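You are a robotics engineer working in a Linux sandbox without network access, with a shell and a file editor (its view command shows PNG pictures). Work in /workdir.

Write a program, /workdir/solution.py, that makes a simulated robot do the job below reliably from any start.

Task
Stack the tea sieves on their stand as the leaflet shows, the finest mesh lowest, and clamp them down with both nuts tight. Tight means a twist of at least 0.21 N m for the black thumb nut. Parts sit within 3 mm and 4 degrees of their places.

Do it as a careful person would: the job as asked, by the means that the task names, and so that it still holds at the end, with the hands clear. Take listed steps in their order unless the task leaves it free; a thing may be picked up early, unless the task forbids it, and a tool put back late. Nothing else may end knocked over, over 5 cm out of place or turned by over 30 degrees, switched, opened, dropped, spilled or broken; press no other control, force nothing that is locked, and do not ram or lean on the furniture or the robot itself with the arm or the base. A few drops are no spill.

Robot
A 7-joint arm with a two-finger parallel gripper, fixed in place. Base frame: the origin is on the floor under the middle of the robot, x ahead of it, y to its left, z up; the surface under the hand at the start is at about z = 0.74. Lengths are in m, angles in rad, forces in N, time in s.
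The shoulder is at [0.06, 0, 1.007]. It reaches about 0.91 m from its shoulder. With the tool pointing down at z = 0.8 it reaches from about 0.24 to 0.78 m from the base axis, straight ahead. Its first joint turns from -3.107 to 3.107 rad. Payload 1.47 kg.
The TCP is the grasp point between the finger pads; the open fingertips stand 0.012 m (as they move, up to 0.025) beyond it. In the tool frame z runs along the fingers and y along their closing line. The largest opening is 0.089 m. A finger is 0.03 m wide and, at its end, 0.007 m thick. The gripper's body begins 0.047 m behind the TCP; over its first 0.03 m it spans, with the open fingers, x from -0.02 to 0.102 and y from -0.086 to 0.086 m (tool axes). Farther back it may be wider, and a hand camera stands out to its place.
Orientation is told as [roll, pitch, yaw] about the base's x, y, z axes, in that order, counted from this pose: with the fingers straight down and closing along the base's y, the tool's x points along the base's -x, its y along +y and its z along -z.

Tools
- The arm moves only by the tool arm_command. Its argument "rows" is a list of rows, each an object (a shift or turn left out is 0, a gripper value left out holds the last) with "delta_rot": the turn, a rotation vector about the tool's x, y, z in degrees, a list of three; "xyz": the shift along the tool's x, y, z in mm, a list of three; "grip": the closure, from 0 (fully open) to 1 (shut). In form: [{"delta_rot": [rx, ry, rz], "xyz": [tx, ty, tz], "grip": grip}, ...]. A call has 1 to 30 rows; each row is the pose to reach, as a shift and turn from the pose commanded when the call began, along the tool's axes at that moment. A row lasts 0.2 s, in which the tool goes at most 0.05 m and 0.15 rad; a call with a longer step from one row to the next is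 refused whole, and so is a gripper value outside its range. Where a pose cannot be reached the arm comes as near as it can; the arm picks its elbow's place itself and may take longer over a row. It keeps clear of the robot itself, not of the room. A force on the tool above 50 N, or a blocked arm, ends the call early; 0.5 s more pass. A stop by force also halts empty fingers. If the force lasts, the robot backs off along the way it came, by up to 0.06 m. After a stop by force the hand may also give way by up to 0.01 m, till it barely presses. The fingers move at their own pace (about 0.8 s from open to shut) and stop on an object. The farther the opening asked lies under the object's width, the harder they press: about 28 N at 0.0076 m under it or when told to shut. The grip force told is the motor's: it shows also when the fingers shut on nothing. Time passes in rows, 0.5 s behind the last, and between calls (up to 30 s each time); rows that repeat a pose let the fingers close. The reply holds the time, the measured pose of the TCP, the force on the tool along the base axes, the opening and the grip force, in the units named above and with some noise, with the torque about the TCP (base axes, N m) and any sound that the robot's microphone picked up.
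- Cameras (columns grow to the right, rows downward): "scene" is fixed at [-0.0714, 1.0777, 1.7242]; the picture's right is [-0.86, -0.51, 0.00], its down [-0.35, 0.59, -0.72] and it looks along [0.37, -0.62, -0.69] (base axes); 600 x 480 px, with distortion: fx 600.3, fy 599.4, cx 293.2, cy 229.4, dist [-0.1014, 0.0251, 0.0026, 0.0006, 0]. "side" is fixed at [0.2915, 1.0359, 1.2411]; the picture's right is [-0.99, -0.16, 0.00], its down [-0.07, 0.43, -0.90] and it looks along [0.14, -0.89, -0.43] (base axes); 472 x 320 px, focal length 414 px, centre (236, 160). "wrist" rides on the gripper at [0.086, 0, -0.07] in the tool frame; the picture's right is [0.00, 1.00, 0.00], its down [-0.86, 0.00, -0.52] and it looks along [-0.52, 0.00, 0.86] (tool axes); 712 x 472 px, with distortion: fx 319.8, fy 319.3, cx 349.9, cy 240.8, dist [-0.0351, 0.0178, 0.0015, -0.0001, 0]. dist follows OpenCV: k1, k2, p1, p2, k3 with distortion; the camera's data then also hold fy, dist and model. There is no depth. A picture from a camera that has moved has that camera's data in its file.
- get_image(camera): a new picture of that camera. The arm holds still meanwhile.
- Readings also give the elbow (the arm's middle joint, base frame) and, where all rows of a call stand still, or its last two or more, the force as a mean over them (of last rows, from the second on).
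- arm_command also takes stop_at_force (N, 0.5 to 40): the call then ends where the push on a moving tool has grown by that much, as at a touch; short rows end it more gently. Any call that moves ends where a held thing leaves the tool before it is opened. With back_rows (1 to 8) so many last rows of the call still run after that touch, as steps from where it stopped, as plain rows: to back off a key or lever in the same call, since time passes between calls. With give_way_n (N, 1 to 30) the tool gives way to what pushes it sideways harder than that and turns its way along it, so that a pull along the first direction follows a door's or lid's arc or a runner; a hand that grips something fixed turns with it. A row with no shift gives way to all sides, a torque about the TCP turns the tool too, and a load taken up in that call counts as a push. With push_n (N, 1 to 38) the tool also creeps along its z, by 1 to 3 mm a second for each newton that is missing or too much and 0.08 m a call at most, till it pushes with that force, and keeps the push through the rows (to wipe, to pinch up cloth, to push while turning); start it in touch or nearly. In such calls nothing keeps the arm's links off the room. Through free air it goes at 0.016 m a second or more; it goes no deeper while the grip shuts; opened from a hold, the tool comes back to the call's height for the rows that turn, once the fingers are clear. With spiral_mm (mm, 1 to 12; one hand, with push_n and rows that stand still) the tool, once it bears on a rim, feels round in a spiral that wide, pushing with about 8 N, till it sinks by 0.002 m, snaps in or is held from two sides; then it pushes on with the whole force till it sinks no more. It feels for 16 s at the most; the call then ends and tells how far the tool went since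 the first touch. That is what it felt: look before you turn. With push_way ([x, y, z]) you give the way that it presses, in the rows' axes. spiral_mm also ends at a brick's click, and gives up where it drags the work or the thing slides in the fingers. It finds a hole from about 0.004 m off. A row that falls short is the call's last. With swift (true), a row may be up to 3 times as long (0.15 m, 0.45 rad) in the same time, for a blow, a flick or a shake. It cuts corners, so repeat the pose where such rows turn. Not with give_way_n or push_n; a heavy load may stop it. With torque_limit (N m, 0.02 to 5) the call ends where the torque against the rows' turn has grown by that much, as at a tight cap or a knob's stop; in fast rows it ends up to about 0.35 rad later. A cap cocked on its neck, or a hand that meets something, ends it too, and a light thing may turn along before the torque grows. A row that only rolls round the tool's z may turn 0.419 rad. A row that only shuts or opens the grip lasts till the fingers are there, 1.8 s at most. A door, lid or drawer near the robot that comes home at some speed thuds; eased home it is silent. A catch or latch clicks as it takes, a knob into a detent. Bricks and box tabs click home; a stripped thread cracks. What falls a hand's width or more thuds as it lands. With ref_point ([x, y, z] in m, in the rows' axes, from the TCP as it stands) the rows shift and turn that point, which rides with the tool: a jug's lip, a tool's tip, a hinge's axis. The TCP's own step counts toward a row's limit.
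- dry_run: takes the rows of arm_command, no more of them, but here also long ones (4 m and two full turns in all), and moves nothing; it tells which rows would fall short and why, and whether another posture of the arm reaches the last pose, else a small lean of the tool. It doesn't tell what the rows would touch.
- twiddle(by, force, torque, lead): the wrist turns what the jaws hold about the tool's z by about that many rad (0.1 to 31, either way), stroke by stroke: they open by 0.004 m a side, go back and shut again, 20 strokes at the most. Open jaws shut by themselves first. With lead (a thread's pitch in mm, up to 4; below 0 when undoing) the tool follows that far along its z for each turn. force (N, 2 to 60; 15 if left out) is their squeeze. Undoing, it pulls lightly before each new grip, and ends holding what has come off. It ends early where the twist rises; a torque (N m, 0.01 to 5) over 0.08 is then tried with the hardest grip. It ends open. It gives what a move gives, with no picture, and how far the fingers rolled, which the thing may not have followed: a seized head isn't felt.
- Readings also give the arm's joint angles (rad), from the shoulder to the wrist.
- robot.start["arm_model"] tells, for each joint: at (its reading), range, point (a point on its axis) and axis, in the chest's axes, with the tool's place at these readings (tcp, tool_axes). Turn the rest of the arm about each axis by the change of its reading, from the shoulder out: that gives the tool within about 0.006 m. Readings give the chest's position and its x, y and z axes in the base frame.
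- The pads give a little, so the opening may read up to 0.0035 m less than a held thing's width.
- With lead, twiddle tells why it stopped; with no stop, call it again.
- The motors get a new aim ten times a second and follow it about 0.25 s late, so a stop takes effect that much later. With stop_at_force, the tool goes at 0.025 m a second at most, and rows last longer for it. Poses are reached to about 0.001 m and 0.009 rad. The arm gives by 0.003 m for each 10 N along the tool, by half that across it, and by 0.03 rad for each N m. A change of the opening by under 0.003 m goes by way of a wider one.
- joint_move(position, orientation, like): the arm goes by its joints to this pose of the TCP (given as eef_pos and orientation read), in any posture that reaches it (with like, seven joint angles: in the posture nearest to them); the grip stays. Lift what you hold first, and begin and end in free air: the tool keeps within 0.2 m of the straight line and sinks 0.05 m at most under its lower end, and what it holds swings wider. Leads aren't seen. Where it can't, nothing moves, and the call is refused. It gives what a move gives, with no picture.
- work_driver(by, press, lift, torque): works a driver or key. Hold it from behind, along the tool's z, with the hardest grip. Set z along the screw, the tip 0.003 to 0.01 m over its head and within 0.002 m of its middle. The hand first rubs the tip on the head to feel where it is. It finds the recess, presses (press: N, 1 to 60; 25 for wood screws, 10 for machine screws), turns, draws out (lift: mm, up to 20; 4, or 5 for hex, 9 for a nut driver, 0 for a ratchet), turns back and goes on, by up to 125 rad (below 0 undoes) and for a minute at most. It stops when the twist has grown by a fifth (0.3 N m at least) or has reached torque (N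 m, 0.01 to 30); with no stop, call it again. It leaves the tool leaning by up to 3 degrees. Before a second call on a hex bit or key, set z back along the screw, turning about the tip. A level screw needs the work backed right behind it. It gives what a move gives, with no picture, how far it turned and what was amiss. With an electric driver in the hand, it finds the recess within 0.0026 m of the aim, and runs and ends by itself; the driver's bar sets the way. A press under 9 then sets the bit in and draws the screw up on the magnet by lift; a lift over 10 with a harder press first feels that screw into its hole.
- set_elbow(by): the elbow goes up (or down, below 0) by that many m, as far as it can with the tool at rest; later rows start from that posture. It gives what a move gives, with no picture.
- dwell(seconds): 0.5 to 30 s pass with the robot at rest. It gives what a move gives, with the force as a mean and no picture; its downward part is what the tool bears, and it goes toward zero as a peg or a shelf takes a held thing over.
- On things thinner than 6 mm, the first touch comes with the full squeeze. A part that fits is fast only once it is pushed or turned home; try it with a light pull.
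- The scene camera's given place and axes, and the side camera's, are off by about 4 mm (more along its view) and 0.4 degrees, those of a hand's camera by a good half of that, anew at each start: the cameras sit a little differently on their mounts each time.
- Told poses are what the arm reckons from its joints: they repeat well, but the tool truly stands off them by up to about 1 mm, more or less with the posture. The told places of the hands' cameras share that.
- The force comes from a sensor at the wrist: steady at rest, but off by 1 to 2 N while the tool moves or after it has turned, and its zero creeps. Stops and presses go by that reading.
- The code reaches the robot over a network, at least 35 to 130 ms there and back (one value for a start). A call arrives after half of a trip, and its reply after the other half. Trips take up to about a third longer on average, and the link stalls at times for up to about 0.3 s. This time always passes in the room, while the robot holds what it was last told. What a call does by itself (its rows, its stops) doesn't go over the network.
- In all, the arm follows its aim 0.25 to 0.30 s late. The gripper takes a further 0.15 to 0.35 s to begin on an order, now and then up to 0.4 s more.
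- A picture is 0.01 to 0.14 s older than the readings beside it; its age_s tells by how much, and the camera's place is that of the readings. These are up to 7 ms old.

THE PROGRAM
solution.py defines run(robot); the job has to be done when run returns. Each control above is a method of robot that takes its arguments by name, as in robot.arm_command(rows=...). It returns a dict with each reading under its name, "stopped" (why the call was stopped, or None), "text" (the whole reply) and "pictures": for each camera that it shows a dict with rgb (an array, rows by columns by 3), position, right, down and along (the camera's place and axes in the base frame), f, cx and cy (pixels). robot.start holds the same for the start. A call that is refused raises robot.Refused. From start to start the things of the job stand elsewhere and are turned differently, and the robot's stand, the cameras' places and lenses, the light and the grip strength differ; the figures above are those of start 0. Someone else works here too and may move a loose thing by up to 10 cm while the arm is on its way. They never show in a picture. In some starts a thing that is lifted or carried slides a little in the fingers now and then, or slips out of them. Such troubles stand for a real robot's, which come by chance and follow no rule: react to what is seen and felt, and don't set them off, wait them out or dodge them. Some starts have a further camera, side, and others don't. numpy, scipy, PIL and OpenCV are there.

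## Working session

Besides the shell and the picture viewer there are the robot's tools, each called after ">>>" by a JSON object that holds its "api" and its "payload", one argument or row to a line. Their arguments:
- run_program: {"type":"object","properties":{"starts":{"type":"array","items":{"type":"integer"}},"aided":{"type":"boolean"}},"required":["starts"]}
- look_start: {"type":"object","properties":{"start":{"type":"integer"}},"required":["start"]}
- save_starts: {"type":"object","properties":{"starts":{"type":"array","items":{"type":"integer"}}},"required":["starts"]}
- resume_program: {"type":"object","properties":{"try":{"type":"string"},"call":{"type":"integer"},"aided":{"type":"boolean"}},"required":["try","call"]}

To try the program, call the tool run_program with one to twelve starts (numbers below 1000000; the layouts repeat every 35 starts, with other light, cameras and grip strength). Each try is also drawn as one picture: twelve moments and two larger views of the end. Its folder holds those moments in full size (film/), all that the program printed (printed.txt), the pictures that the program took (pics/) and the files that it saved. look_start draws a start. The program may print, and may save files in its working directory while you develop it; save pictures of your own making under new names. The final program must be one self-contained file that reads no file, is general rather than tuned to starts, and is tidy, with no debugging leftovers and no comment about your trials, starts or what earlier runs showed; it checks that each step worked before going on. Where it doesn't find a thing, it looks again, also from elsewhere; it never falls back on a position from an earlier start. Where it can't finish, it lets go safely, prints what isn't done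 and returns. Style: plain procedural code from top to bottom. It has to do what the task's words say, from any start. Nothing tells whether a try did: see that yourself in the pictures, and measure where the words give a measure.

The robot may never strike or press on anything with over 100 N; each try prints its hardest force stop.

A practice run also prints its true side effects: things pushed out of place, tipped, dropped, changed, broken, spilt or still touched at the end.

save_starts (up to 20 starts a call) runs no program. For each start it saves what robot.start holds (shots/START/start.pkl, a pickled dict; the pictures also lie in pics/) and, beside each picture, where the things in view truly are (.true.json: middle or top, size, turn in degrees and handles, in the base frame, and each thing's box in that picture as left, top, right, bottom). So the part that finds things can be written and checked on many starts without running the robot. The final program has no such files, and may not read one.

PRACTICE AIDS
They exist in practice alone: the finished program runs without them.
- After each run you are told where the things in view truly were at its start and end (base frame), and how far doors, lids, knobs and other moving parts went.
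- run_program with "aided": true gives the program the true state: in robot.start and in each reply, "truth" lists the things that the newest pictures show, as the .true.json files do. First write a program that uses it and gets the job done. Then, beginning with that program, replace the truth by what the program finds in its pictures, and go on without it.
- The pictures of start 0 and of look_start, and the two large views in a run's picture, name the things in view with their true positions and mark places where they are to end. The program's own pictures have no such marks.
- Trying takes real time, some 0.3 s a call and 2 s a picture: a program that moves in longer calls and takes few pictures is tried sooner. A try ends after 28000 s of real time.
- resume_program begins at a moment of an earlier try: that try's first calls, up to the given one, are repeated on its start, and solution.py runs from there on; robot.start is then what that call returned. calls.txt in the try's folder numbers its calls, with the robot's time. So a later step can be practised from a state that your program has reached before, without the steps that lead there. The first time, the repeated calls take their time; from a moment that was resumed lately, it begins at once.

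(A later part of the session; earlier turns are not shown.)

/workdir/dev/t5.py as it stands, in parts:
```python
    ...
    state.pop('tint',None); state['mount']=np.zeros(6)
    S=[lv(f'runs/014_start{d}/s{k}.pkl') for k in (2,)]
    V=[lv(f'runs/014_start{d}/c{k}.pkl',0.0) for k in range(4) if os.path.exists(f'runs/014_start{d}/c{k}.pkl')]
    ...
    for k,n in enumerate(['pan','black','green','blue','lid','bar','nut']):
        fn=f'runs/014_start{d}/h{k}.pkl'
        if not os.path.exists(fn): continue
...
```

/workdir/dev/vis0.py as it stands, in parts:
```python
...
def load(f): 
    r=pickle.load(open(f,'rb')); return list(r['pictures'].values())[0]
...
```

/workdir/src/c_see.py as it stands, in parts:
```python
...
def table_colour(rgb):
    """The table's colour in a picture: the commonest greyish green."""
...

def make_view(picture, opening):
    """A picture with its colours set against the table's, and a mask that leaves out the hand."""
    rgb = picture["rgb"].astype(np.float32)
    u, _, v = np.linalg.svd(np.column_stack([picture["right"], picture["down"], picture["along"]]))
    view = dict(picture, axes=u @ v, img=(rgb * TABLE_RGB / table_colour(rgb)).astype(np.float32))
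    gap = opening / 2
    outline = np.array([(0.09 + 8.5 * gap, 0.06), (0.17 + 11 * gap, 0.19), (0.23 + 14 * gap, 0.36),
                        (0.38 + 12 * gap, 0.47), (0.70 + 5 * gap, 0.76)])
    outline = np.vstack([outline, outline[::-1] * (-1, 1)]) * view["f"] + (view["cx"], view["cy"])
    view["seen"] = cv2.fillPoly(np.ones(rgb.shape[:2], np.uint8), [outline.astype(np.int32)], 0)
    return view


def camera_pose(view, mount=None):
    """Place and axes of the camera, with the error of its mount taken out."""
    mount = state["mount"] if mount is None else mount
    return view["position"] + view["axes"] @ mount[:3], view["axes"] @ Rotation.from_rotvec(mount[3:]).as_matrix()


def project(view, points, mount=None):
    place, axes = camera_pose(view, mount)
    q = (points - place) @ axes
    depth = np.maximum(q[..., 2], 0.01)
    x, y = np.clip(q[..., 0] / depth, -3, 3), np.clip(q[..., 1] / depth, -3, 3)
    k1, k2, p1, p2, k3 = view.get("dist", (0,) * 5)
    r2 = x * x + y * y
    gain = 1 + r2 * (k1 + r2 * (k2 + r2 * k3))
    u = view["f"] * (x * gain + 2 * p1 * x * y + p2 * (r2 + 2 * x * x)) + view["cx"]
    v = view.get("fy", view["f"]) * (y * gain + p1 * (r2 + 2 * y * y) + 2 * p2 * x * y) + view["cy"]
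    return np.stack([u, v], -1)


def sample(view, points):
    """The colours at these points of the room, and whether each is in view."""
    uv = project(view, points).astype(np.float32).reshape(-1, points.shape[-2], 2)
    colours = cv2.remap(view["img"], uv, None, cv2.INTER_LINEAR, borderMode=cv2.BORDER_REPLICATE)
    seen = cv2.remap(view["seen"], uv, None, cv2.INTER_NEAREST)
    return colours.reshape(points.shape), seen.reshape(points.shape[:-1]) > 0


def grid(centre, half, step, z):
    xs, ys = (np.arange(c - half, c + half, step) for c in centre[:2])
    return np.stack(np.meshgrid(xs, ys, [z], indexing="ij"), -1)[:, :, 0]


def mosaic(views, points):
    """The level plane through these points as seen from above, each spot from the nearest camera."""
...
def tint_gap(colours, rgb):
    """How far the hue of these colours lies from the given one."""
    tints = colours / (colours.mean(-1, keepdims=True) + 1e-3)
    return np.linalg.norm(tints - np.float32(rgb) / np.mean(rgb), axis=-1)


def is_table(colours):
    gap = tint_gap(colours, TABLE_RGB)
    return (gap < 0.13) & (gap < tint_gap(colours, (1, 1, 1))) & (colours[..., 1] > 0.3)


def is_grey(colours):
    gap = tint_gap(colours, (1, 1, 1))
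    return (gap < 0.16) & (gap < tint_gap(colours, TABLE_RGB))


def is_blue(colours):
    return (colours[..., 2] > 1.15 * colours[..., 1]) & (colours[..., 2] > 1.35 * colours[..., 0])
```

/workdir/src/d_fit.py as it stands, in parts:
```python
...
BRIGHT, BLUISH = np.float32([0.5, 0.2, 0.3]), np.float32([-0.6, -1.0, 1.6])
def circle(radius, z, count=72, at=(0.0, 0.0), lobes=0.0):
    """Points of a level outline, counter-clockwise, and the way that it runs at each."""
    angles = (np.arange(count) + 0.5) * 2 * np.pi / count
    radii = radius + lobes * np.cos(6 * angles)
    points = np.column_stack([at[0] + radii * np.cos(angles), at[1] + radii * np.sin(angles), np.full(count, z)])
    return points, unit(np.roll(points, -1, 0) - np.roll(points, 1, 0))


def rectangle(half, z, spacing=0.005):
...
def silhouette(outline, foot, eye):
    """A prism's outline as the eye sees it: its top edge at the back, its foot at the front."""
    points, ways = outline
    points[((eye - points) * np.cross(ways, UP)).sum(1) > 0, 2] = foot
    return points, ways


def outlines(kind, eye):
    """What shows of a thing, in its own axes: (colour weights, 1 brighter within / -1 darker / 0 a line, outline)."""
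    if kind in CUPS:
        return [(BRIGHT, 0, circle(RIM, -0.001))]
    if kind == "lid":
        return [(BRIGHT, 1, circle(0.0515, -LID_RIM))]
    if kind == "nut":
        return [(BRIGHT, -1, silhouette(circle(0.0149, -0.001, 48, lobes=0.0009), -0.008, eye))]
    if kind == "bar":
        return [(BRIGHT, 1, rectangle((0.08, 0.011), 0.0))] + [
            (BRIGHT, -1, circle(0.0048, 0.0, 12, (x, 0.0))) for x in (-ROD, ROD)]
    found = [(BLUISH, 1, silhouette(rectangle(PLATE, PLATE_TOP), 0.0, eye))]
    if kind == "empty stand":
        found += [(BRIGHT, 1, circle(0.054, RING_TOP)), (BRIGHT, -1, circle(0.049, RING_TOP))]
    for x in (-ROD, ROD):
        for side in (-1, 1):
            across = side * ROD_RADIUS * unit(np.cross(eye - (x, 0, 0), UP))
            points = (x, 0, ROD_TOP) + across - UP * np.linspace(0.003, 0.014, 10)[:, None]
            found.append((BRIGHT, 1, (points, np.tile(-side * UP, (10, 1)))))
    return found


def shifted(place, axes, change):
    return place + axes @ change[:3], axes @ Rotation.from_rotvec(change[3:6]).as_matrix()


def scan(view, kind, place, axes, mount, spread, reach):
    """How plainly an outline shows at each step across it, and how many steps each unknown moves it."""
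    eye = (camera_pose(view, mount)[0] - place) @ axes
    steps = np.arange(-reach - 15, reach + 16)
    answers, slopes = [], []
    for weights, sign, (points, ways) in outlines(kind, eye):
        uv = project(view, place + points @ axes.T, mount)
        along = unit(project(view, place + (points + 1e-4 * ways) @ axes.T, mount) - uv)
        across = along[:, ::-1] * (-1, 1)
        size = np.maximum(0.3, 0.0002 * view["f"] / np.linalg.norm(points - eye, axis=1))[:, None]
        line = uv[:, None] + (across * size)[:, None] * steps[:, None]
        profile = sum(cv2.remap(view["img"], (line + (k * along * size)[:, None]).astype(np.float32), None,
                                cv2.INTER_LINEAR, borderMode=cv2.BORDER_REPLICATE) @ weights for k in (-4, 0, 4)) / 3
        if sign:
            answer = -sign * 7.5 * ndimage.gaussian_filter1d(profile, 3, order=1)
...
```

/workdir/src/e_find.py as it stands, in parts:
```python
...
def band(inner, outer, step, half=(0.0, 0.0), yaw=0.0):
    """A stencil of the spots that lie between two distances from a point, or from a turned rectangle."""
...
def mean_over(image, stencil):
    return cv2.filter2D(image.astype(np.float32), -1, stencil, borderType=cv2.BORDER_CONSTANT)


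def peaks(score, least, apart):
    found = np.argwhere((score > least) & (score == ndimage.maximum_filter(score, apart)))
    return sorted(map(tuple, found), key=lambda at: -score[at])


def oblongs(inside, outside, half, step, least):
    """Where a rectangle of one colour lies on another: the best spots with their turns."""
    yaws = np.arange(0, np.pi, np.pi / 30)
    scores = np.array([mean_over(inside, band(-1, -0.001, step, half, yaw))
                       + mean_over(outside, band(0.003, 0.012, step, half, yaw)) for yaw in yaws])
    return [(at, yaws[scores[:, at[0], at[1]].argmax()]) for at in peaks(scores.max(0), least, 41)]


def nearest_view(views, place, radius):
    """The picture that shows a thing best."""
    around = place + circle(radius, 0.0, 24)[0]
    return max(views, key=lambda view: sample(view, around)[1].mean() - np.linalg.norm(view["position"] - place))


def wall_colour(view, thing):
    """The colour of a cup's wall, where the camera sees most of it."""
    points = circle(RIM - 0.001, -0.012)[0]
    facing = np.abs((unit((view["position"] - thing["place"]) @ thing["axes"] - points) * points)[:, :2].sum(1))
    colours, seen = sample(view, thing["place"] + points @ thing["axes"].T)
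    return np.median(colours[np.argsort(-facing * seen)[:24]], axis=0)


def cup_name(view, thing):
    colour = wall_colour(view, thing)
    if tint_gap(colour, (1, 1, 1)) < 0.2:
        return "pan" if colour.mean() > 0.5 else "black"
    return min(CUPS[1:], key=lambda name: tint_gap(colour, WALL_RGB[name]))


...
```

View /workdir/view/a.png

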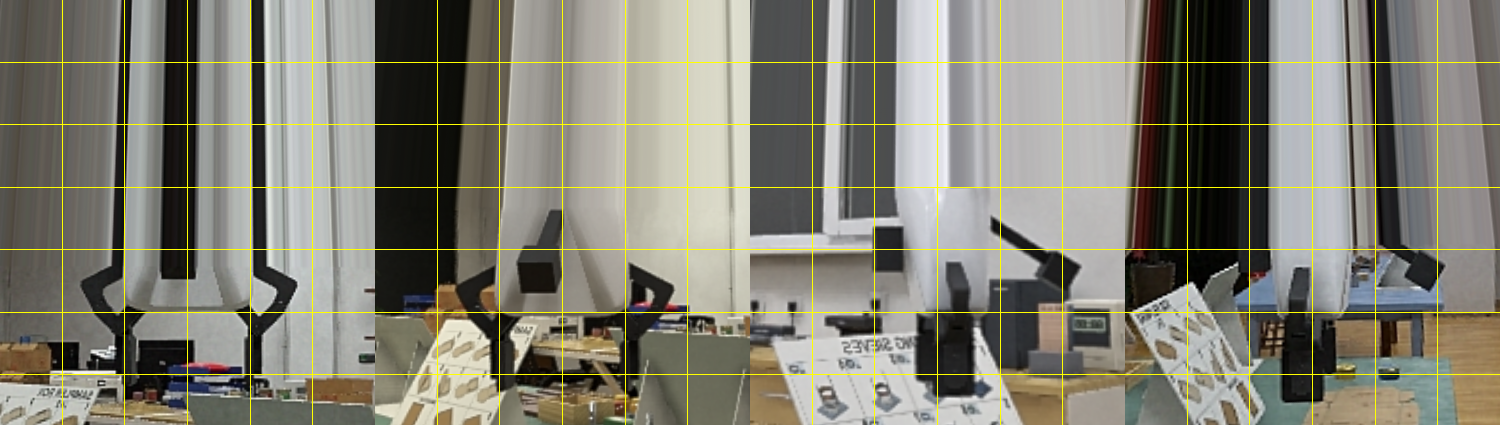

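```bash
cd /workdir; cat > src/a_head.py <<'E'
"""Stack the tea sieves on their stand, finest mesh lowest, and clamp them with both thumb nuts.

A thing is a dict: its kind, the middle of its top (place) and its axes. A station is a pose of the
tool as (x, y, z, spin), where spin is the turn of the last joint; the tool points straight down
there, or leans outward just enough to reach.
"""
import math

import cv2
import numpy as np
from scipy import ndimage
from scipy.spatial.transform import Rotation

UP = np.array([0.0, 0.0, 1.0])
FLIP = np.diag([1.0, -1.0, -1.0])

# The robot.
SHOULDER = np.array([0.06, 0.0, 1.007])
TOOL_DOWN = np.diag([-1.0, 1.0, -1.0])
UPPER_ARM, FOREARM, WRIST_OFFSET, TOOL_LENGTH = 0.2977, 0.3512, 0.076, 0.247
STRETCH = 0.64              # farthest distance from shoulder to wrist that is used
SPIN_LIMIT = 2.7            # farthest turn of the last joint that is used
OPENING = 0.089
CAMERA = np.array([0.0857, 0.0, -0.071])
CAMERA_AXES = np.array([[0.0, -0.8558, -0.5173], [1.0, 0.0, 0.0], [0.0, -0.5173, 0.8558]])
FINGER_EDGES = np.array([[(16.06, 51.75, -5.4), (16.06, 51.75, 6.6)], [(16.06, 49.0, 9.18), (16.06, 46.5, 9.1)],
                         [(10.0, 44.4, 9.64), (-8.0, 44.4, 9.64)], [(-13.76, 44.4, 2.6), (-13.76, 44.4, -14.4)],
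                         [(16.06, 52.64, -22.4), (16.06, 52.64, -11.4)]]) / 1000
HAND = np.array([(x, y, 0.025) for x in (-0.012, 0.012) for y in (-0.016, 0.016)]
                + [(x, y, -0.047) for x in (-0.033, 0.0, 0.033) for y in (-0.05, -0.017, 0.017, 0.05)]
                + [(0, -0.04, -0.025), (0, 0.04, -0.025), (0, -0.07, -0.05), (0, 0.07, -0.05)]
                + [(0.06, 0, -0.06), (0.08, 0, -0.055), (0.1, -0.01, -0.06), (0.1, 0.01, -0.06)])

# The kit. Heights are counted from the table.
TABLE = 0.74
TABLE_RGB = np.array([0.82, 1.0, 0.89], np.float32)
CUPS = ["pan", "black", "yellow", "green", "blue", "red"]       # the leaflet's order, from below
WALL_RGB = {"black": (0.22, 0.25, 0.24), "yellow": (0.95, 0.79, 0.25), "green": (0.27, 0.5, 0.33),
            "blue": (0.22, 0.39, 0.61), "red": (0.67, 0.27, 0.25)}
RIM, LID_RIM, SPIGOT = 0.051, 0.016, 0.006
PLATE, PLATE_TOP, RING_TOP = (0.085, 0.062), 0.014, 0.022
BAR, BAR_THICKNESS = (0.08, 0.011), 0.008
ROD, ROD_RADIUS, ROD_TOP, LEAD = 0.066, 0.004, 0.193, 0.00125
EASEL_TOP = 0.27
HEIGHT = {"lid": 0.024, "bar": 0.028, "nut": 0.021, **dict.fromkeys(CUPS, 0.028)}
SEATED_TOP = {**{cup: 0.044 + 0.022 * k for k, cup in enumerate(CUPS)}, "lid": 0.172, "bar": 0.184,
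              "nut": ROD_TOP + 0.021}

# How each part is held: TCP over its top, opening before the grasp, width read when it is held.
HOLD = {"lid": (0.0095, 0.04, 0.0196), "bar": (0.009, 0.04, 0.022), "nut": (0.0085, 0.044, 0.0268),
        **dict.fromkeys(CUPS, (0.006, 0.022, 0.0046))}

TRAVEL = TABLE + 0.32       # the empty hand clears everything at this height
LIFT = 0.042                # a part is carried this high, just over the loose ones
STAGE = 0.175               # it is raised this far beside the stand
TIGHT = 0.28                # N m; at least 0.21 is asked

state = {}


def unit(vectors):
    return vectors / (np.linalg.norm(vectors, axis=-1, keepdims=True) + 1e-12)


def wrap(angle):
    return (angle + np.pi) % (2 * np.pi) - np.pi


def level(yaw):
    return Rotation.from_euler("z", yaw).as_matrix()


def yaw_of(axes):
    return math.atan2(axes[1, 0], axes[0, 0])


def tilt_of(axes):
    return math.acos(min(1.0, abs(axes[2, 2])))


def apart(a, b):
    """The level distance between two places."""
    return np.linalg.norm((np.asarray(a)[..., :2] - np.asarray(b)[..., :2]), axis=-1)

E
cat > src/b_move.py <<'E'

# ---------------------------------------------------------------- moving

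def azimuth(places):
    return np.arctan2(places[..., 1], places[..., 0] - SHOULDER[0])


def lean_at(places):
    """How far the tool has to lean outward to reach these places."""
    arm = places[..., :3] - SHOULDER
    far, hand = np.linalg.norm(arm, axis=-1), math.hypot(TOOL_LENGTH, WRIST_OFFSET)
    slack = np.arccos(np.clip((far ** 2 + hand ** 2 - STRETCH ** 2) / (2 * far * hand), -1, 1))
    return np.maximum(0, np.arctan2(apart(places, SHOULDER), -arm[..., 2]) - math.atan2(WRIST_OFFSET, TOOL_LENGTH) - slack)


def attitude(stations):
    angles = np.stack([azimuth(stations), -lean_at(stations), -stations[..., 3]], -1)
    return Rotation.from_euler("ZYZ", angles.reshape(-1, 3)).as_matrix().reshape(*angles.shape, 3) @ FLIP


def station(place, heading):
    """The station at a place with the camera's side of the hand toward heading."""
    return np.append(place, wrap(azimuth(place) - heading))


def raised(at, by):
    return at + np.array([0, 0, by, 0])


def posture(place, axes):
    """Joint angles near a pose, with the elbow up."""
    wrist = place - TOOL_LENGTH * axes[:, 2] - SHOULDER
    turn = math.atan2(wrist[1], wrist[0])
    lean = math.atan2(axes[:, 2] @ level(turn)[:, 0], -axes[2, 2])
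    out = math.hypot(*wrist[:2]) - WRIST_OFFSET * math.cos(lean)
    high = wrist[2] - WRIST_OFFSET * math.sin(lean)
    a, b, c = UPPER_ARM, FOREARM, min(math.hypot(out, high), STRETCH)
    shoulder = math.atan2(out, high) - math.acos((a * a + c * c - b * b) / (2 * a * c)) - 0.177
    elbow = np.pi + 0.4 - math.acos((a * a + b * b - c * c) / (2 * a * b))
    return [turn, shoulder, 0.0, elbow, 0.0, np.pi - shoulder - elbow - lean, float(wrap(turn - yaw_of(axes)))]


def note(reply, pose=None):
    """Keep a reply, and the pose that the next rows will count from."""
    state["reply"] = reply
    if pose is None or reply["stopped"]:
        pose = np.array(reply["eef_pos"]), Rotation.from_euler("xyz", reply["orientation"]).as_matrix() @ TOOL_DOWN
    state["place"], state["axes"] = pose
    return not reply["stopped"]


def follow(robot, poses, step=0.048, opening=None, settle=False, **options):
    """Move the tool through poses. False if something stopped it."""
    dense, place, axes = [], state["place"], state["axes"]
    for goal, goal_axes in poses:
        turn = Rotation.from_matrix(axes.T @ goal_axes).as_rotvec()
        count = max(1, math.ceil(np.linalg.norm(goal - place) / step), math.ceil(np.linalg.norm(turn) / 0.145))
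        dense += [(place + (goal - place) * k / count, axes @ Rotation.from_rotvec(turn * k / count).as_matrix())
                  for k in range(1, count + 1)]
        place, axes = goal, goal_axes
    dense += dense[-1:] * settle
    for first in range(0, len(dense), 30):
        rows = [dict(xyz=((place - state["place"]) @ state["axes"] * 1000).tolist(),
                     delta_rot=Rotation.from_matrix(state["axes"].T @ axes).as_rotvec(degrees=True).tolist(),
                     **({} if opening is None else {"grip": 1 - opening / OPENING}))
                for place, axes in dense[first:first + 30]]
        if not note(robot.arm_command(rows=rows, **options), dense[first + len(rows) - 1]):
            return False
    return True


def between(stations):
    """The poses along straight ways from station to station, a row apart."""
    poses = []
    for a, b in zip(stations, stations[1:]):
        turn = abs(b[3] - a[3] - wrap(azimuth(b) - azimuth(a))) + abs(lean_at(b) - lean_at(a))
        count = max(1, math.ceil(np.linalg.norm((b - a)[:3]) / 0.046), math.ceil(turn / 0.12))
        poses += [(at[:3], attitude(at)) for at in np.linspace(a, b, count + 1)[1:]]
    return poses


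def here():
    return station(state["place"], yaw_of(state["axes"]))


def shift(robot, by, **options):
    return follow(robot, [(state["place"] + by, state["axes"])], **options)


def touch(robot, depth, force, step):
    """Go down gently, by depth at most (up, if below 0). True if the tool met something."""
    place, axes = state["place"], state["axes"]
    if shift(robot, -UP * depth, step=step, stop_at_force=force):
        return False
    if apart(place, state["place"]) < 0.002:
        state["place"], state["axes"] = np.array([*place[:2], state["place"][2]]), axes
    return True


def grip(robot, opening):
    note(robot.arm_command(rows=[dict(grip=1 - opening / OPENING)]), (state["place"], state["axes"]))
    return state["reply"]["gripper_width"]


def rise(robot, opening=None):
    """Take the empty hand straight up, clear of everything."""
    if state["place"][2] < TRAVEL - 0.01:
        follow(robot, between([here(), raised(here(), TRAVEL - state["place"][2])]), opening=opening)


def swing(robot, place, axes):
    """Go to a pose high over the table."""
    rise(robot)
    angles = Rotation.from_matrix(axes @ TOOL_DOWN.T).as_euler("xyz")
    try:
        return note(robot.joint_move(position=place.tolist(), orientation=angles.tolist(), like=posture(place, axes)),
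                    (place, axes))
    except robot.Refused:
        return follow(robot, between([here(), station(place, yaw_of(axes))]) + [(place, axes)], settle=True)


def visit(robot, goal, opening):
    """Bring the empty hand to a station from above."""
    over = raised(goal, max(0.0, TRAVEL - goal[2]))
    return swing(robot, over[:3], attitude(over)) and follow(robot, between([over, goal]), opening=opening, settle=True)

E
python - <<'E'
import re
s=open('/workdir/src/c_see.py').read()
a=s.index('def make_view'); b=s.index('def sample')
s=s[:a]+'''def make_view(picture, opening):
    """A picture with its colours set against the table's, its camera's true place, and a mask of all but the hand."""
    rgb = picture["rgb"].astype(np.float32)
    axes = Rotation.from_matrix(np.column_stack([picture["right"], picture["down"], picture["along"]])).as_matrix()
    tool_axes = axes @ CAMERA_AXES.T
    gap = opening / 2
    hand = np.array([(0.09 + 8.5 * gap, 0.06), (0.17 + 11 * gap, 0.19), (0.23 + 14 * gap, 0.36),
                     (0.38 + 12 * gap, 0.47), (0.70 + 5 * gap, 0.76)])
    hand = np.vstack([hand, hand[::-1] * (-1, 1)]) * picture["f"] + (picture["cx"], picture["cy"])
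    return dict(picture, img=(rgb * TABLE_RGB / table_colour(rgb)).astype(np.float32), axes=axes,
                position=picture["position"] + tool_axes @ state["mount"],
                tool=(picture["position"] - tool_axes @ CAMERA, tool_axes),
                seen=cv2.fillPoly(np.ones(rgb.shape[:2], np.uint8), [hand.astype(np.int32)], 0))


def look(robot):
    return make_view(robot.get_image(camera="wrist")["pictures"]["wrist"], state["reply"]["gripper_width"])


def project(view, points):
    q = (points - view["position"]) @ view["axes"]
    depth = np.maximum(q[..., 2], 0.01)
    x, y = np.clip(q[..., 0] / depth, -3, 3), np.clip(q[..., 1] / depth, -3, 3)
    k1, k2, p1, p2, k3 = view.get("dist", (0,) * 5)
    r2 = x * x + y * y
    gain = 1 + r2 * (k1 + r2 * (k2 + r2 * k3))
    u = view["f"] * (x * gain + 2 * p1 * x * y + p2 * (r2 + 2 * x * x)) + view["cx"]
    v = view.get("fy", view["f"]) * (y * gain + p1 * (r2 + 2 * y * y) + 2 * p2 * x * y) + view["cy"]
    return np.stack([u, v], -1)


'''+s[b:]
open('/workdir/src/c_see.py','w').write(s)

s=open('/workdir/src/d_fit.py').read()
a=s.index('def outlines')
s=s[:a]+'''def outlines(kind, eye):
    """What shows of a thing, in its own axes: (colour weights, 1 brighter within / -1 darker / 0 a line, outline)."""
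    if kind == "pan":
        return [(BRIGHT, 1, circle(RIM + 0.0008, -0.001))]
    if kind in CUPS:
        return [(BRIGHT, 0, circle(RIM, -0.001))]
    if kind == "lid":
        return [(BRIGHT, 1, circle(RIM + 0.0005, -LID_RIM))]
    if kind == "nut":
        return [(BRIGHT, -1, silhouette(circle(0.0149, -0.001, 48, lobes=0.0009), -0.008, eye))]
    if kind == "bar":
        return [(BRIGHT, 1, rectangle(BAR, 0.0))] + [(BRIGHT, -1, circle(0.0048, 0.0, 12, (x, 0.0))) for x in (-ROD, ROD)]
    if kind == "fingers":
        return [(BRIGHT, -1, (np.linspace(a, b, 8) * (1, side, 1), np.tile(unit(b - a) * (side, 1, side), (8, 1))))
                for a, b in FINGER_EDGES for side in (-1, 1)]
    found = [(BLUISH, 1, silhouette(rectangle(PLATE, PLATE_TOP - ROD_TOP, 0.008), -ROD_TOP, eye))]
    for x in (-ROD, ROD):
        for side in (-1, 1):
            across = side * ROD_RADIUS * unit(np.cross(eye - (x, 0, 0), UP))
            points = (x, 0, 0) + across - UP * np.linspace(0.002, 0.014, 8)[:, None]
            found.append((BRIGHT, 1, (points, np.tile(-side * UP, (8, 1)))))
    return found


def shifted(place, axes, change):
    return place + axes @ change[:3], axes @ Rotation.from_rotvec(change[3:]).as_matrix()


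def scan(view, kind, place, axes, spread, reach):
    """How plainly an outline shows at each step across it, and by how many steps each unknown moves it."""
    eye = (view["position"] - place) @ axes
    steps = np.arange(-reach - 15, reach + 16)
    nudged = [shifted(place, axes, change) for change in np.diag(spread) * 0.01]
    answers, slopes = [], []
    for weights, sign, (points, ways) in outlines(kind, eye):
        uv = project(view, place + points @ axes.T)
        along = unit(project(view, place + (points + 1e-4 * ways) @ axes.T) - uv)
        across = along[:, ::-1] * (-1, 1)
        size = np.maximum(0.3, 0.0002 * view["f"] / np.linalg.norm(points - eye, axis=1))[:, None]
        line = uv[:, None] + (across * size)[:, None] * steps[:, None]
        profile = sum(cv2.remap(view["img"], (line + (k * along * size)[:, None]).astype(np.float32), None,
                                cv2.INTER_LINEAR, borderMode=cv2.BORDER_REPLICATE) @ weights for k in (-4, 0, 4)) / 3
        if sign:
            answer = -sign * 7.5 * ndimage.gaussian_filter1d(profile, 3, order=1)
        else:
            answer = -50 * ndimage.gaussian_filter1d(profile, 5, order=2)
        slope = np.column_stack([((project(view, a + points @ b.T) - uv) * across / size).sum(1) / 0.01 for a, b in nudged])
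        seen = cv2.remap(view["seen"], uv[None].astype(np.float32), None, cv2.INTER_NEAREST)[0] > 0
        answers.append(answer[seen, 15:-15])
        slopes.append(slope[seen])
    return np.vstack(answers), np.vstack(slopes)


def fit(views, thing, spread):
    """Move a thing till its outline lies on the pictures; share then tells how much of the outline was found.

    spread tells how far it may be off, along and about its own axes.
    """
    spread, total = np.array(spread, float), np.zeros(6)
    for reach in (70, 25, 12, 10):
        pose = shifted(thing["place"], thing["axes"], total * spread)
        answer, slope = map(np.vstack, zip(*[scan(view, thing["kind"], *pose, spread, reach) for view in views]))
        rows = np.arange(len(answer))
        if len(rows) < 20:
            return dict(thing, share=0.0)
        if reach > 20:
            plain = ndimage.gaussian_filter1d(np.tanh(np.maximum(answer, 0) / 0.3), reach / 20)
            plain[:, [0, -1]] = 0
            tries = np.random.default_rng(0).normal(size=(3000, 6)) * (spread > 0) * reach / 70
            tries *= np.linspace(0, 1, len(tries))[:, None] ** 0.3
            at = np.clip(np.rint(tries @ slope.T).astype(int) + reach, 0, 2 * reach)
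            total += tries[plain[rows, at].mean(1).argmax()]
            continue
        top = answer[:, 1:-1].argmax(1) + 1
        before, peak, after = (answer[rows, top + k] for k in (-1, 0, 1))
        good = (peak > 0.08) & (peak >= before) & (peak >= after)
        offset = top - reach + np.clip(0.5 * (before - after) / np.minimum(before - 2 * peak + after, -1e-9), -1, 1)
        step = np.zeros(6)
        for width in (6, 4, 3, 2, 2, 2):
            weight = good / (1 + ((offset - slope @ step) / width) ** 2)
            step = np.linalg.solve(slope.T @ (slope * weight[:, None]) + 10 * np.eye(6),
                                   slope.T @ (offset * weight) - 10 * total)
        total += step
    place, axes = shifted(thing["place"], thing["axes"], total * spread)
    return dict(thing, place=place, axes=axes, share=np.mean(good & (np.abs(offset - slope @ step) < 3.5)))

'''
open('/workdir/src/d_fit.py','w').write(s)

s=open('/workdir/src/e_find.py').read()
a=s.index('def wall_colour')
s=s[:a]+'''def cup_name(views, thing):
    """Which sieve a cup is, by the colour of its wall where the pictures show most of it."""
    points = circle(RIM - 0.001, -0.012)[0]
    colours, widths = [], []
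    for view in views:
        sight = (view["position"] - thing["place"]) @ thing["axes"] - points
        colour, seen = sample(view, thing["place"] + points @ thing["axes"].T)
        colours.append(colour)
        widths.append(seen * np.abs((sight * points)[:, :2].sum(1)) / (sight ** 2).sum(1))
    colour = np.median(np.vstack(colours)[np.argsort(-np.concatenate(widths))[:36]], axis=0)
    if tint_gap(colour, (1, 1, 1)) < 0.2:
        return "pan" if colour.mean() > 0.5 else "black"
    return min(WALL_RGB, key=lambda name: tint_gap(colour, WALL_RGB[name]))


def refine(view, thing, off=0.005):
    """Fit a thing that lies flat on the table, or else one that leans on something."""
    turn = {"bar": 0.08, "nut": 0.4}.get(thing["kind"], 0)
    flat = dict(thing, place=np.array([*thing["place"][:2], TABLE + HEIGHT[thing["kind"]]]), axes=level(yaw_of(thing["axes"])))
    flat = fit([view], flat, (off, off, 0, 0, 0, turn))
    if flat["share"] > 0.75 or thing["kind"] == "nut":
        return flat
    leaning = fit([view], thing, (off, off, 0.006, 0.12, 0.12, turn))
    return leaning if leaning["share"] > flat["share"] + 0.15 else flat


def find_parts(views, centre, half, step=0.002):
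    """All loose parts that these pictures show around a spot, the plainest first."""
    points = grid(centre, half, step, TABLE + 0.025)
    image, seen = mosaic(views, points)
    soft = cv2.GaussianBlur(image, (0, 0), 0.7)
    table, grey, light = is_table(soft) & seen, is_grey(soft) & seen, soft @ BRIGHT
    steel, dark = grey & (light > 0.85), grey & (light <= 0.85)

    line = np.clip((light - cv2.GaussianBlur(light, (0, 0), 2.5)) * 5, 0, 1) * seen
    around = mean_over(table, band(0.056, 0.066, step))
    cups = mean_over(seen & ~table, band(0.044, 0.051, step)) + around + mean_over(line, band(0.049, 0.0525, step))
    lids = mean_over(steel, band(0.016, 0.042, step)) + around / 2 + mean_over(dark, band(0, 0.008, step))
    nuts = mean_over(dark, band(0, 0.013, step)) + mean_over(table, band(0.021, 0.03, step))
    guesses = [("lid", at, 0.0) for at in peaks(lids * (around > 0.2), 1.7, 31)]
    guesses += [("black", at, 0.0) for at in peaks(cups * (around > 0.3), 1.4, 31)]
    guesses += [("bar", at, yaw) for at, yaw in oblongs(steel, table, BAR, step, 1.3)]
    guesses += [("nut", at, 0.0) for at in peaks(nuts, 1.45, 13)]

    found = []
    for kind, at, yaw in guesses:
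        if any(apart(points[at], other["place"]) < 0.025 for other in found):
            continue
        view = nearest_view(views, points[at], 0.02 if kind == "nut" else 0.06)
        thing = refine(view, dict(kind=kind, place=points[at], axes=level(yaw)))
        if kind in CUPS:
            thing = refine(view, dict(thing, kind=cup_name(views, thing)))
        if thing["share"] > 0.5 and all(apart(thing["place"], other["place"]) > 0.025 for other in found):
            found.append(thing)
    return sorted(found, key=lambda thing: -thing["share"])


def find_stand(views, centre, half, step=0.004):
    """The stand, by its blue plate. Its place lies midway between the tops of its rods."""
    points = grid(centre, half, step, TABLE + PLATE_TOP)
    image, seen = mosaic(views, points)
    blue, table = is_blue(image) & seen, is_table(image) & seen
    for at, yaw in oblongs(2.0 * blue + 0.7 * (seen & ~blue & ~table), table, PLATE, step, 1.6)[:3]:
        stand = dict(kind="stand", place=points[at] + UP * (ROD_TOP - PLATE_TOP), axes=level(yaw))
        stand = fit([nearest_view(views, points[at], 0.08)], stand, (0.006, 0.006, 0, 0, 0, 0.08))
        if stand["share"] > 0.45:
            return stand
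    return None

'''
open('/workdir/src/e_find.py','w').write(s)
E
cat > dev/h.py <<'E'
import sys,glob,pickle,time,os; sys.path.insert(0,'/workdir/dev')
exec(compile(''.join(open(f).read() for f in sorted(glob.glob('/workdir/src/*.py'))),'sol','exec'))
state['mount']=np.zeros(3)
NAME={'pan':'sieve pan','lid':'sieve lid','bar':'clamp bar','nut':'black thumb nut','stand':'sieve stand',**{c:c+' test sieve' for c in CUPS[1:]}}
def lv(f,opening=0.0):
    r=pickle.load(open(f,'rb'))
    if 'mount' in r: state['mount']=r['mount']; state['tint']=r['tint']
    v=make_view(r['pictures']['wrist'],r.get('opening',opening)); v['truth']=r.get('truth'); v['file']=f; v['extra']=r; return v
def cal(d):
    state.pop('tint',None); state['mount']=np.zeros(3); v=make_view(pickle.load(open(f'/workdir/shots/{d}/start.pkl','rb'))['pictures']['wrist'],0); v['seen'][:]=1
    f=fit([v],dict(kind='fingers',place=v['tool'][0],axes=v['tool'][1]),(.002,.002,.003,0,0,0)); state['mount']=(v['tool'][0]-f['place'])@v['tool'][1]; return f['share']
def tr(v,k): return [t for t in v['truth'] if t['name']==NAME[k]]
def bgr(im): return np.clip(im[...,::-1]*130,0,255).astype(np.uint8).copy()
def tile(ims,cols,out='/workdir/view/a.png'):
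    h=max(i.shape[0] for i in ims); w=max(i.shape[1] for i in ims)
    ims=[cv2.copyMakeBorder(i,0,h-i.shape[0],0,w-i.shape[1],0) for i in ims]
    while len(ims)%cols: ims.append(np.zeros_like(ims[0]))
    cv2.imwrite(out,np.vstack([np.hstack(ims[i:i+cols]) for i in range(0,len(ims),cols)]))
np.set_printoptions(suppress=True,linewidth=200,precision=4,legacy='1.25')
def draw(v,t,im=None,col=(0,0,255)):
    im=bgr(v['img']) if im is None else im
    eye=(v['position']-t['place'])@t['axes']
    for w,s,(p,_) in outlines(t['kind'],eye):
        for u in project(v,t['place']+p@t['axes'].T): cv2.circle(im,(int(u[0]*16),int(u[1]*16)),8,col,-1,cv2.LINE_AA,4)
    return im
STARTS=[1,7,8,9,12,16,18,19,22,28,30,31]
E
cat > dev/t7.py <<'E'
from h import *
def report(found,T,only=None):
    out=[]; used=set()
    for k in CUPS+['lid','bar','nut']:
        for t in [t for t in T if t['name']==NAME[k]]:
            c=[(np.linalg.norm(f['place'][:2]-t['centre'][:2]),i) for i,f in enumerate(found)]
            d,i=min(c) if c else (1,0)
            if d<0.02:
                used.add(i); f=found[i]
                if f['kind']!=k: out.append(f'WRONG {k}->{f["kind"]}')
                elif d>0.005 or f['share']<0.65 or tilt_of(f['axes'])>0.001: out.append('%s d%.1f s%.2f t%.0f'%(k,d*1e3,f['share'],np.degrees(tilt_of(f['axes']))))
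            elif only is None or (only==k and apart(t['centre'],C)<0.001): out.append('MISS '+k)
    out+=['FALSE %s %s %.2f'%(f['kind'],np.round(f['place'][:2],2),f['share']) for i,f in enumerate(found) if i not in used]
    return out
E={}
for d in STARTS:
    sh=cal(d)
    V=[lv(f'runs/014_start{d}/s{k}.pkl') for k in range(5)]
    T=[]
    for v in V: T+=[t for t in v['truth'] if not any(t['name']==o['name'] and t['centre']==o['centre'] for o in T)]
    t0=time.time(); s=find_stand(V,(0.2,0),0.8); t1=time.time(); t=tr(V[2],'stand')[0]
    F=find_parts(V,s['place'],0.55)
    print(d,'%.2f'%sh,'stand %.2f'%s['share'],np.round((s['place']-t['centre'])[:2]*1e3),round(np.degrees(wrap(2*(yaw_of(s['axes'])-np.radians(t['yaw'])))/2)),'%.1f %.1f'%(t1-t0,time.time()-t1),report(F,T))
    for k,n in enumerate(['pan','black','green','blue','lid','bar','nut']):
        fn=f'runs/014_start{d}/h{k}.pkl'
        if not os.path.exists(fn): continue
        v=lv(fn,0.035); t=min(tr(v,n),key=lambda t:np.linalg.norm(np.array(t['centre'])-v['position']))
        T=v['truth']; C=t['centre']; F=find_parts([v],t['centre'],0.14); r=report(F,T,n)
        if r: print('   h',n,r)
        for f in F:
            if apart(f['place'],C)<0.01: E.setdefault(n,[]).append(((f['place']-C)@v['tool'][1])[:2]*1e3)
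for n,e in E.items(): print(n,np.mean(e,0).round(2),np.std(e,0).round(2))
E
python dev/t7.py
```

```text
1 0.97 stand 0.89 [-2.  0.] 0 1.0 3.8 ['yellow d4.0 s0.90 t2']
   h pan ['MISS pan', 'FALSE lid [0.73 0.26] 0.52']
7 0.90 stand 0.83 [-3.  1.] 0 0.8 3.5 ['WRONG black->lid', 'WRONG red->lid', 'FALSE black [0.54 0.02] 1.00']
   h bar ['MISS bar']
8 1.00 stand 0.81 [-2. -0.] 0 0.9 3.5 ['WRONG yellow->black']
9 1.00 stand 0.76 [-1.  1.] 0 0.9 2.7 ['FALSE black [0.53 0.41] 1.00']
12 0.90 stand 0.84 [0. 1.] -1 0.8 5.5 ['WRONG black->lid', 'FALSE black [0.67 0.03] 1.00', 'FALSE lid [0.62 0.21] 0.60']
   h bar ['MISS bar']
16 0.96 stand 0.90 [-4. -1.] 0 0.9 5.8 ['WRONG blue->black']
   h pan ['MISS pan', 'FALSE lid [ 0.56 -0.29] 0.53']
18 0.97 stand 0.89 [-2.  1.] 0 0.9 3.2 ['FALSE black [ 0.3 -0.3] 0.53']
19 0.99 stand 0.88 [-2.  0.] 0 0.7 3.5 ['WRONG red->lid']
   h pan ['FALSE lid [0.76 0.15] 0.53']
22 0.99 stand 0.81 [-0. -1.] 0 0.9 3.2 []
   h pan ['FALSE lid [0.71 0.27] 0.51']
28 0.99 stand 0.77 [-1.  0.] 0 0.9 3.0 []
30 1.00 stand 0.82 [2. 2.] 0 0.8 2.9 ['WRONG yellow->pan', 'FALSE black [ 0.45 -0.31] 1.00']
   h pan ['FALSE lid [ 0.09 -0.57] 0.53']
31 1.00 stand 0.79 [-1.  0.] 0 0.8 3.1 ['WRONG red->black', 'FALSE black [0.45 0.31] 1.00']
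   h pan ['FALSE lid [0.79 0.13] 0.54']
black [-0.11  0.25] [0.67 0.74]
green [0.01 0.32] [0.57 0.6 ]
blue [-0.13  0.04] [0.69 0.85]
lid [ 0.17 -0.15] [0.48 0.59]
bar [ 0.57 -0.71] [0.59 0.8 ]
nut [ 0.36 -0.31] [0.5  0.66]
pan [0.09 0.53] [0.39 0.43]
```

```bash
cd /workdir; python - <<'E'
s=open('/workdir/src/e_find.py').read()
a=s.index('def cup_name'); b=s.index('def refine')
s=s[:a]+'''def cup_name(views, thing):
    """Which sieve a cup is, by the colour of its inner wall where the pictures show most of it."""
    points = np.vstack([circle(RIM - 0.001, z)[0] for z in (-0.009, -0.013, -0.017)])
    colours, widths = [], []
    for view in views:
        sight = points - (view["position"] - thing["place"]) @ thing["axes"]
        colour, seen = sample(view, thing["place"] + points @ thing["axes"].T)
        colours.append(colour)
        widths.append(seen * (sight * points)[:, :2].sum(1) / (sight ** 2).sum(1))
    colours = np.vstack(colours)[np.argsort(-np.concatenate(widths))[:70]]
    colour = np.median(colours[np.argsort(-tint_gap(colours, (1, 1, 1)))[:30]], axis=0)
    if tint_gap(colour, (1, 1, 1)) < 0.26:
        return "pan" if np.percentile(colours.mean(1), 25) > 0.5 else "black"
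    return min(WALL_RGB, key=lambda name: tint_gap(colour, WALL_RGB[name]))


'''+s[b:]
s=s.replace('''    lids = mean_over(steel, band(0.016, 0.042, step)) + around / 2 + mean_over(dark, band(0, 0.008, step))
''','''    knobs = mean_over(light, band(0, 0.007, step)) / (mean_over(light, band(0.016, 0.03, step)) + 0.01)
    lids = (mean_over(steel, band(0.016, 0.042, step)) + around / 2 - knobs / 2) * (knobs < 0.6)
''').replace('peaks(lids * (around > 0.2), 1.7, 31)','peaks(lids * (around > 0.2), 0.8, 31)')
s=s.replace('''        if any(apart(points[at], other["place"]) < 0.025 for other in found):
''','''        if apart(points[at], state["stand"]["place"]) < 0.05 or any(apart(points[at], t["place"]) < 0.025 for t in found):
''').replace('''        if thing["share"] > 0.5 and all(apart(thing["place"], other["place"]) > 0.025 for other in found):''','''        if thing["share"] > 0.56 and all(apart(thing["place"], t["place"]) > 0.025 for t in found):''')
open('/workdir/src/e_find.py','w').write(s)
E
sed -i "s/t1=time.time(); t=tr/state['stand']=s; t1=time.time(); t=tr/" dev/t7.py; python dev/t7.py
```

```text
1 0.97 stand 0.89 [-2.  0.] 0 1.0 3.8 ['yellow d4.0 s0.90 t2']
7 0.90 stand 0.83 [-3.  1.] 0 1.0 3.5 []
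   h bar ['MISS bar']
8 1.00 stand 0.81 [-2. -0.] 0 0.9 3.4 []
9 1.00 stand 0.76 [-1.  1.] 0 1.0 2.5 []
12 0.90 stand 0.84 [0. 1.] -1 0.7 4.2 []
   h bar ['MISS bar']
16 0.96 stand 0.90 [-4. -1.] 0 0.7 4.2 ['blue d5.9 s0.78 t8']
18 0.97 stand 0.89 [-2.  1.] 0 0.6 2.3 []
19 0.99 stand 0.88 [-2.  0.] 0 0.9 3.6 []
22 0.99 stand 0.81 [-0. -1.] 0 0.8 2.7 []
28 0.99 stand 0.77 [-1.  0.] 0 0.8 3.2 []
30 1.00 stand 0.82 [2. 2.] 0 0.8 2.5 ['WRONG yellow->pan']
31 1.00 stand 0.79 [-1.  0.] 0 0.8 2.9 ['WRONG red->black']
pan [-0.    0.19] [0.47 0.75]
black [-0.11  0.25] [0.67 0.74]
green [0.01 0.32] [0.57 0.6 ]
blue [-0.13  0.04] [0.69 0.85]
lid [ 0.17 -0.15] [0.48 0.59]
bar [ 0.57 -0.71] [0.59 0.8 ]
nut [ 0.36 -0.31] [0.5  0.66]
```

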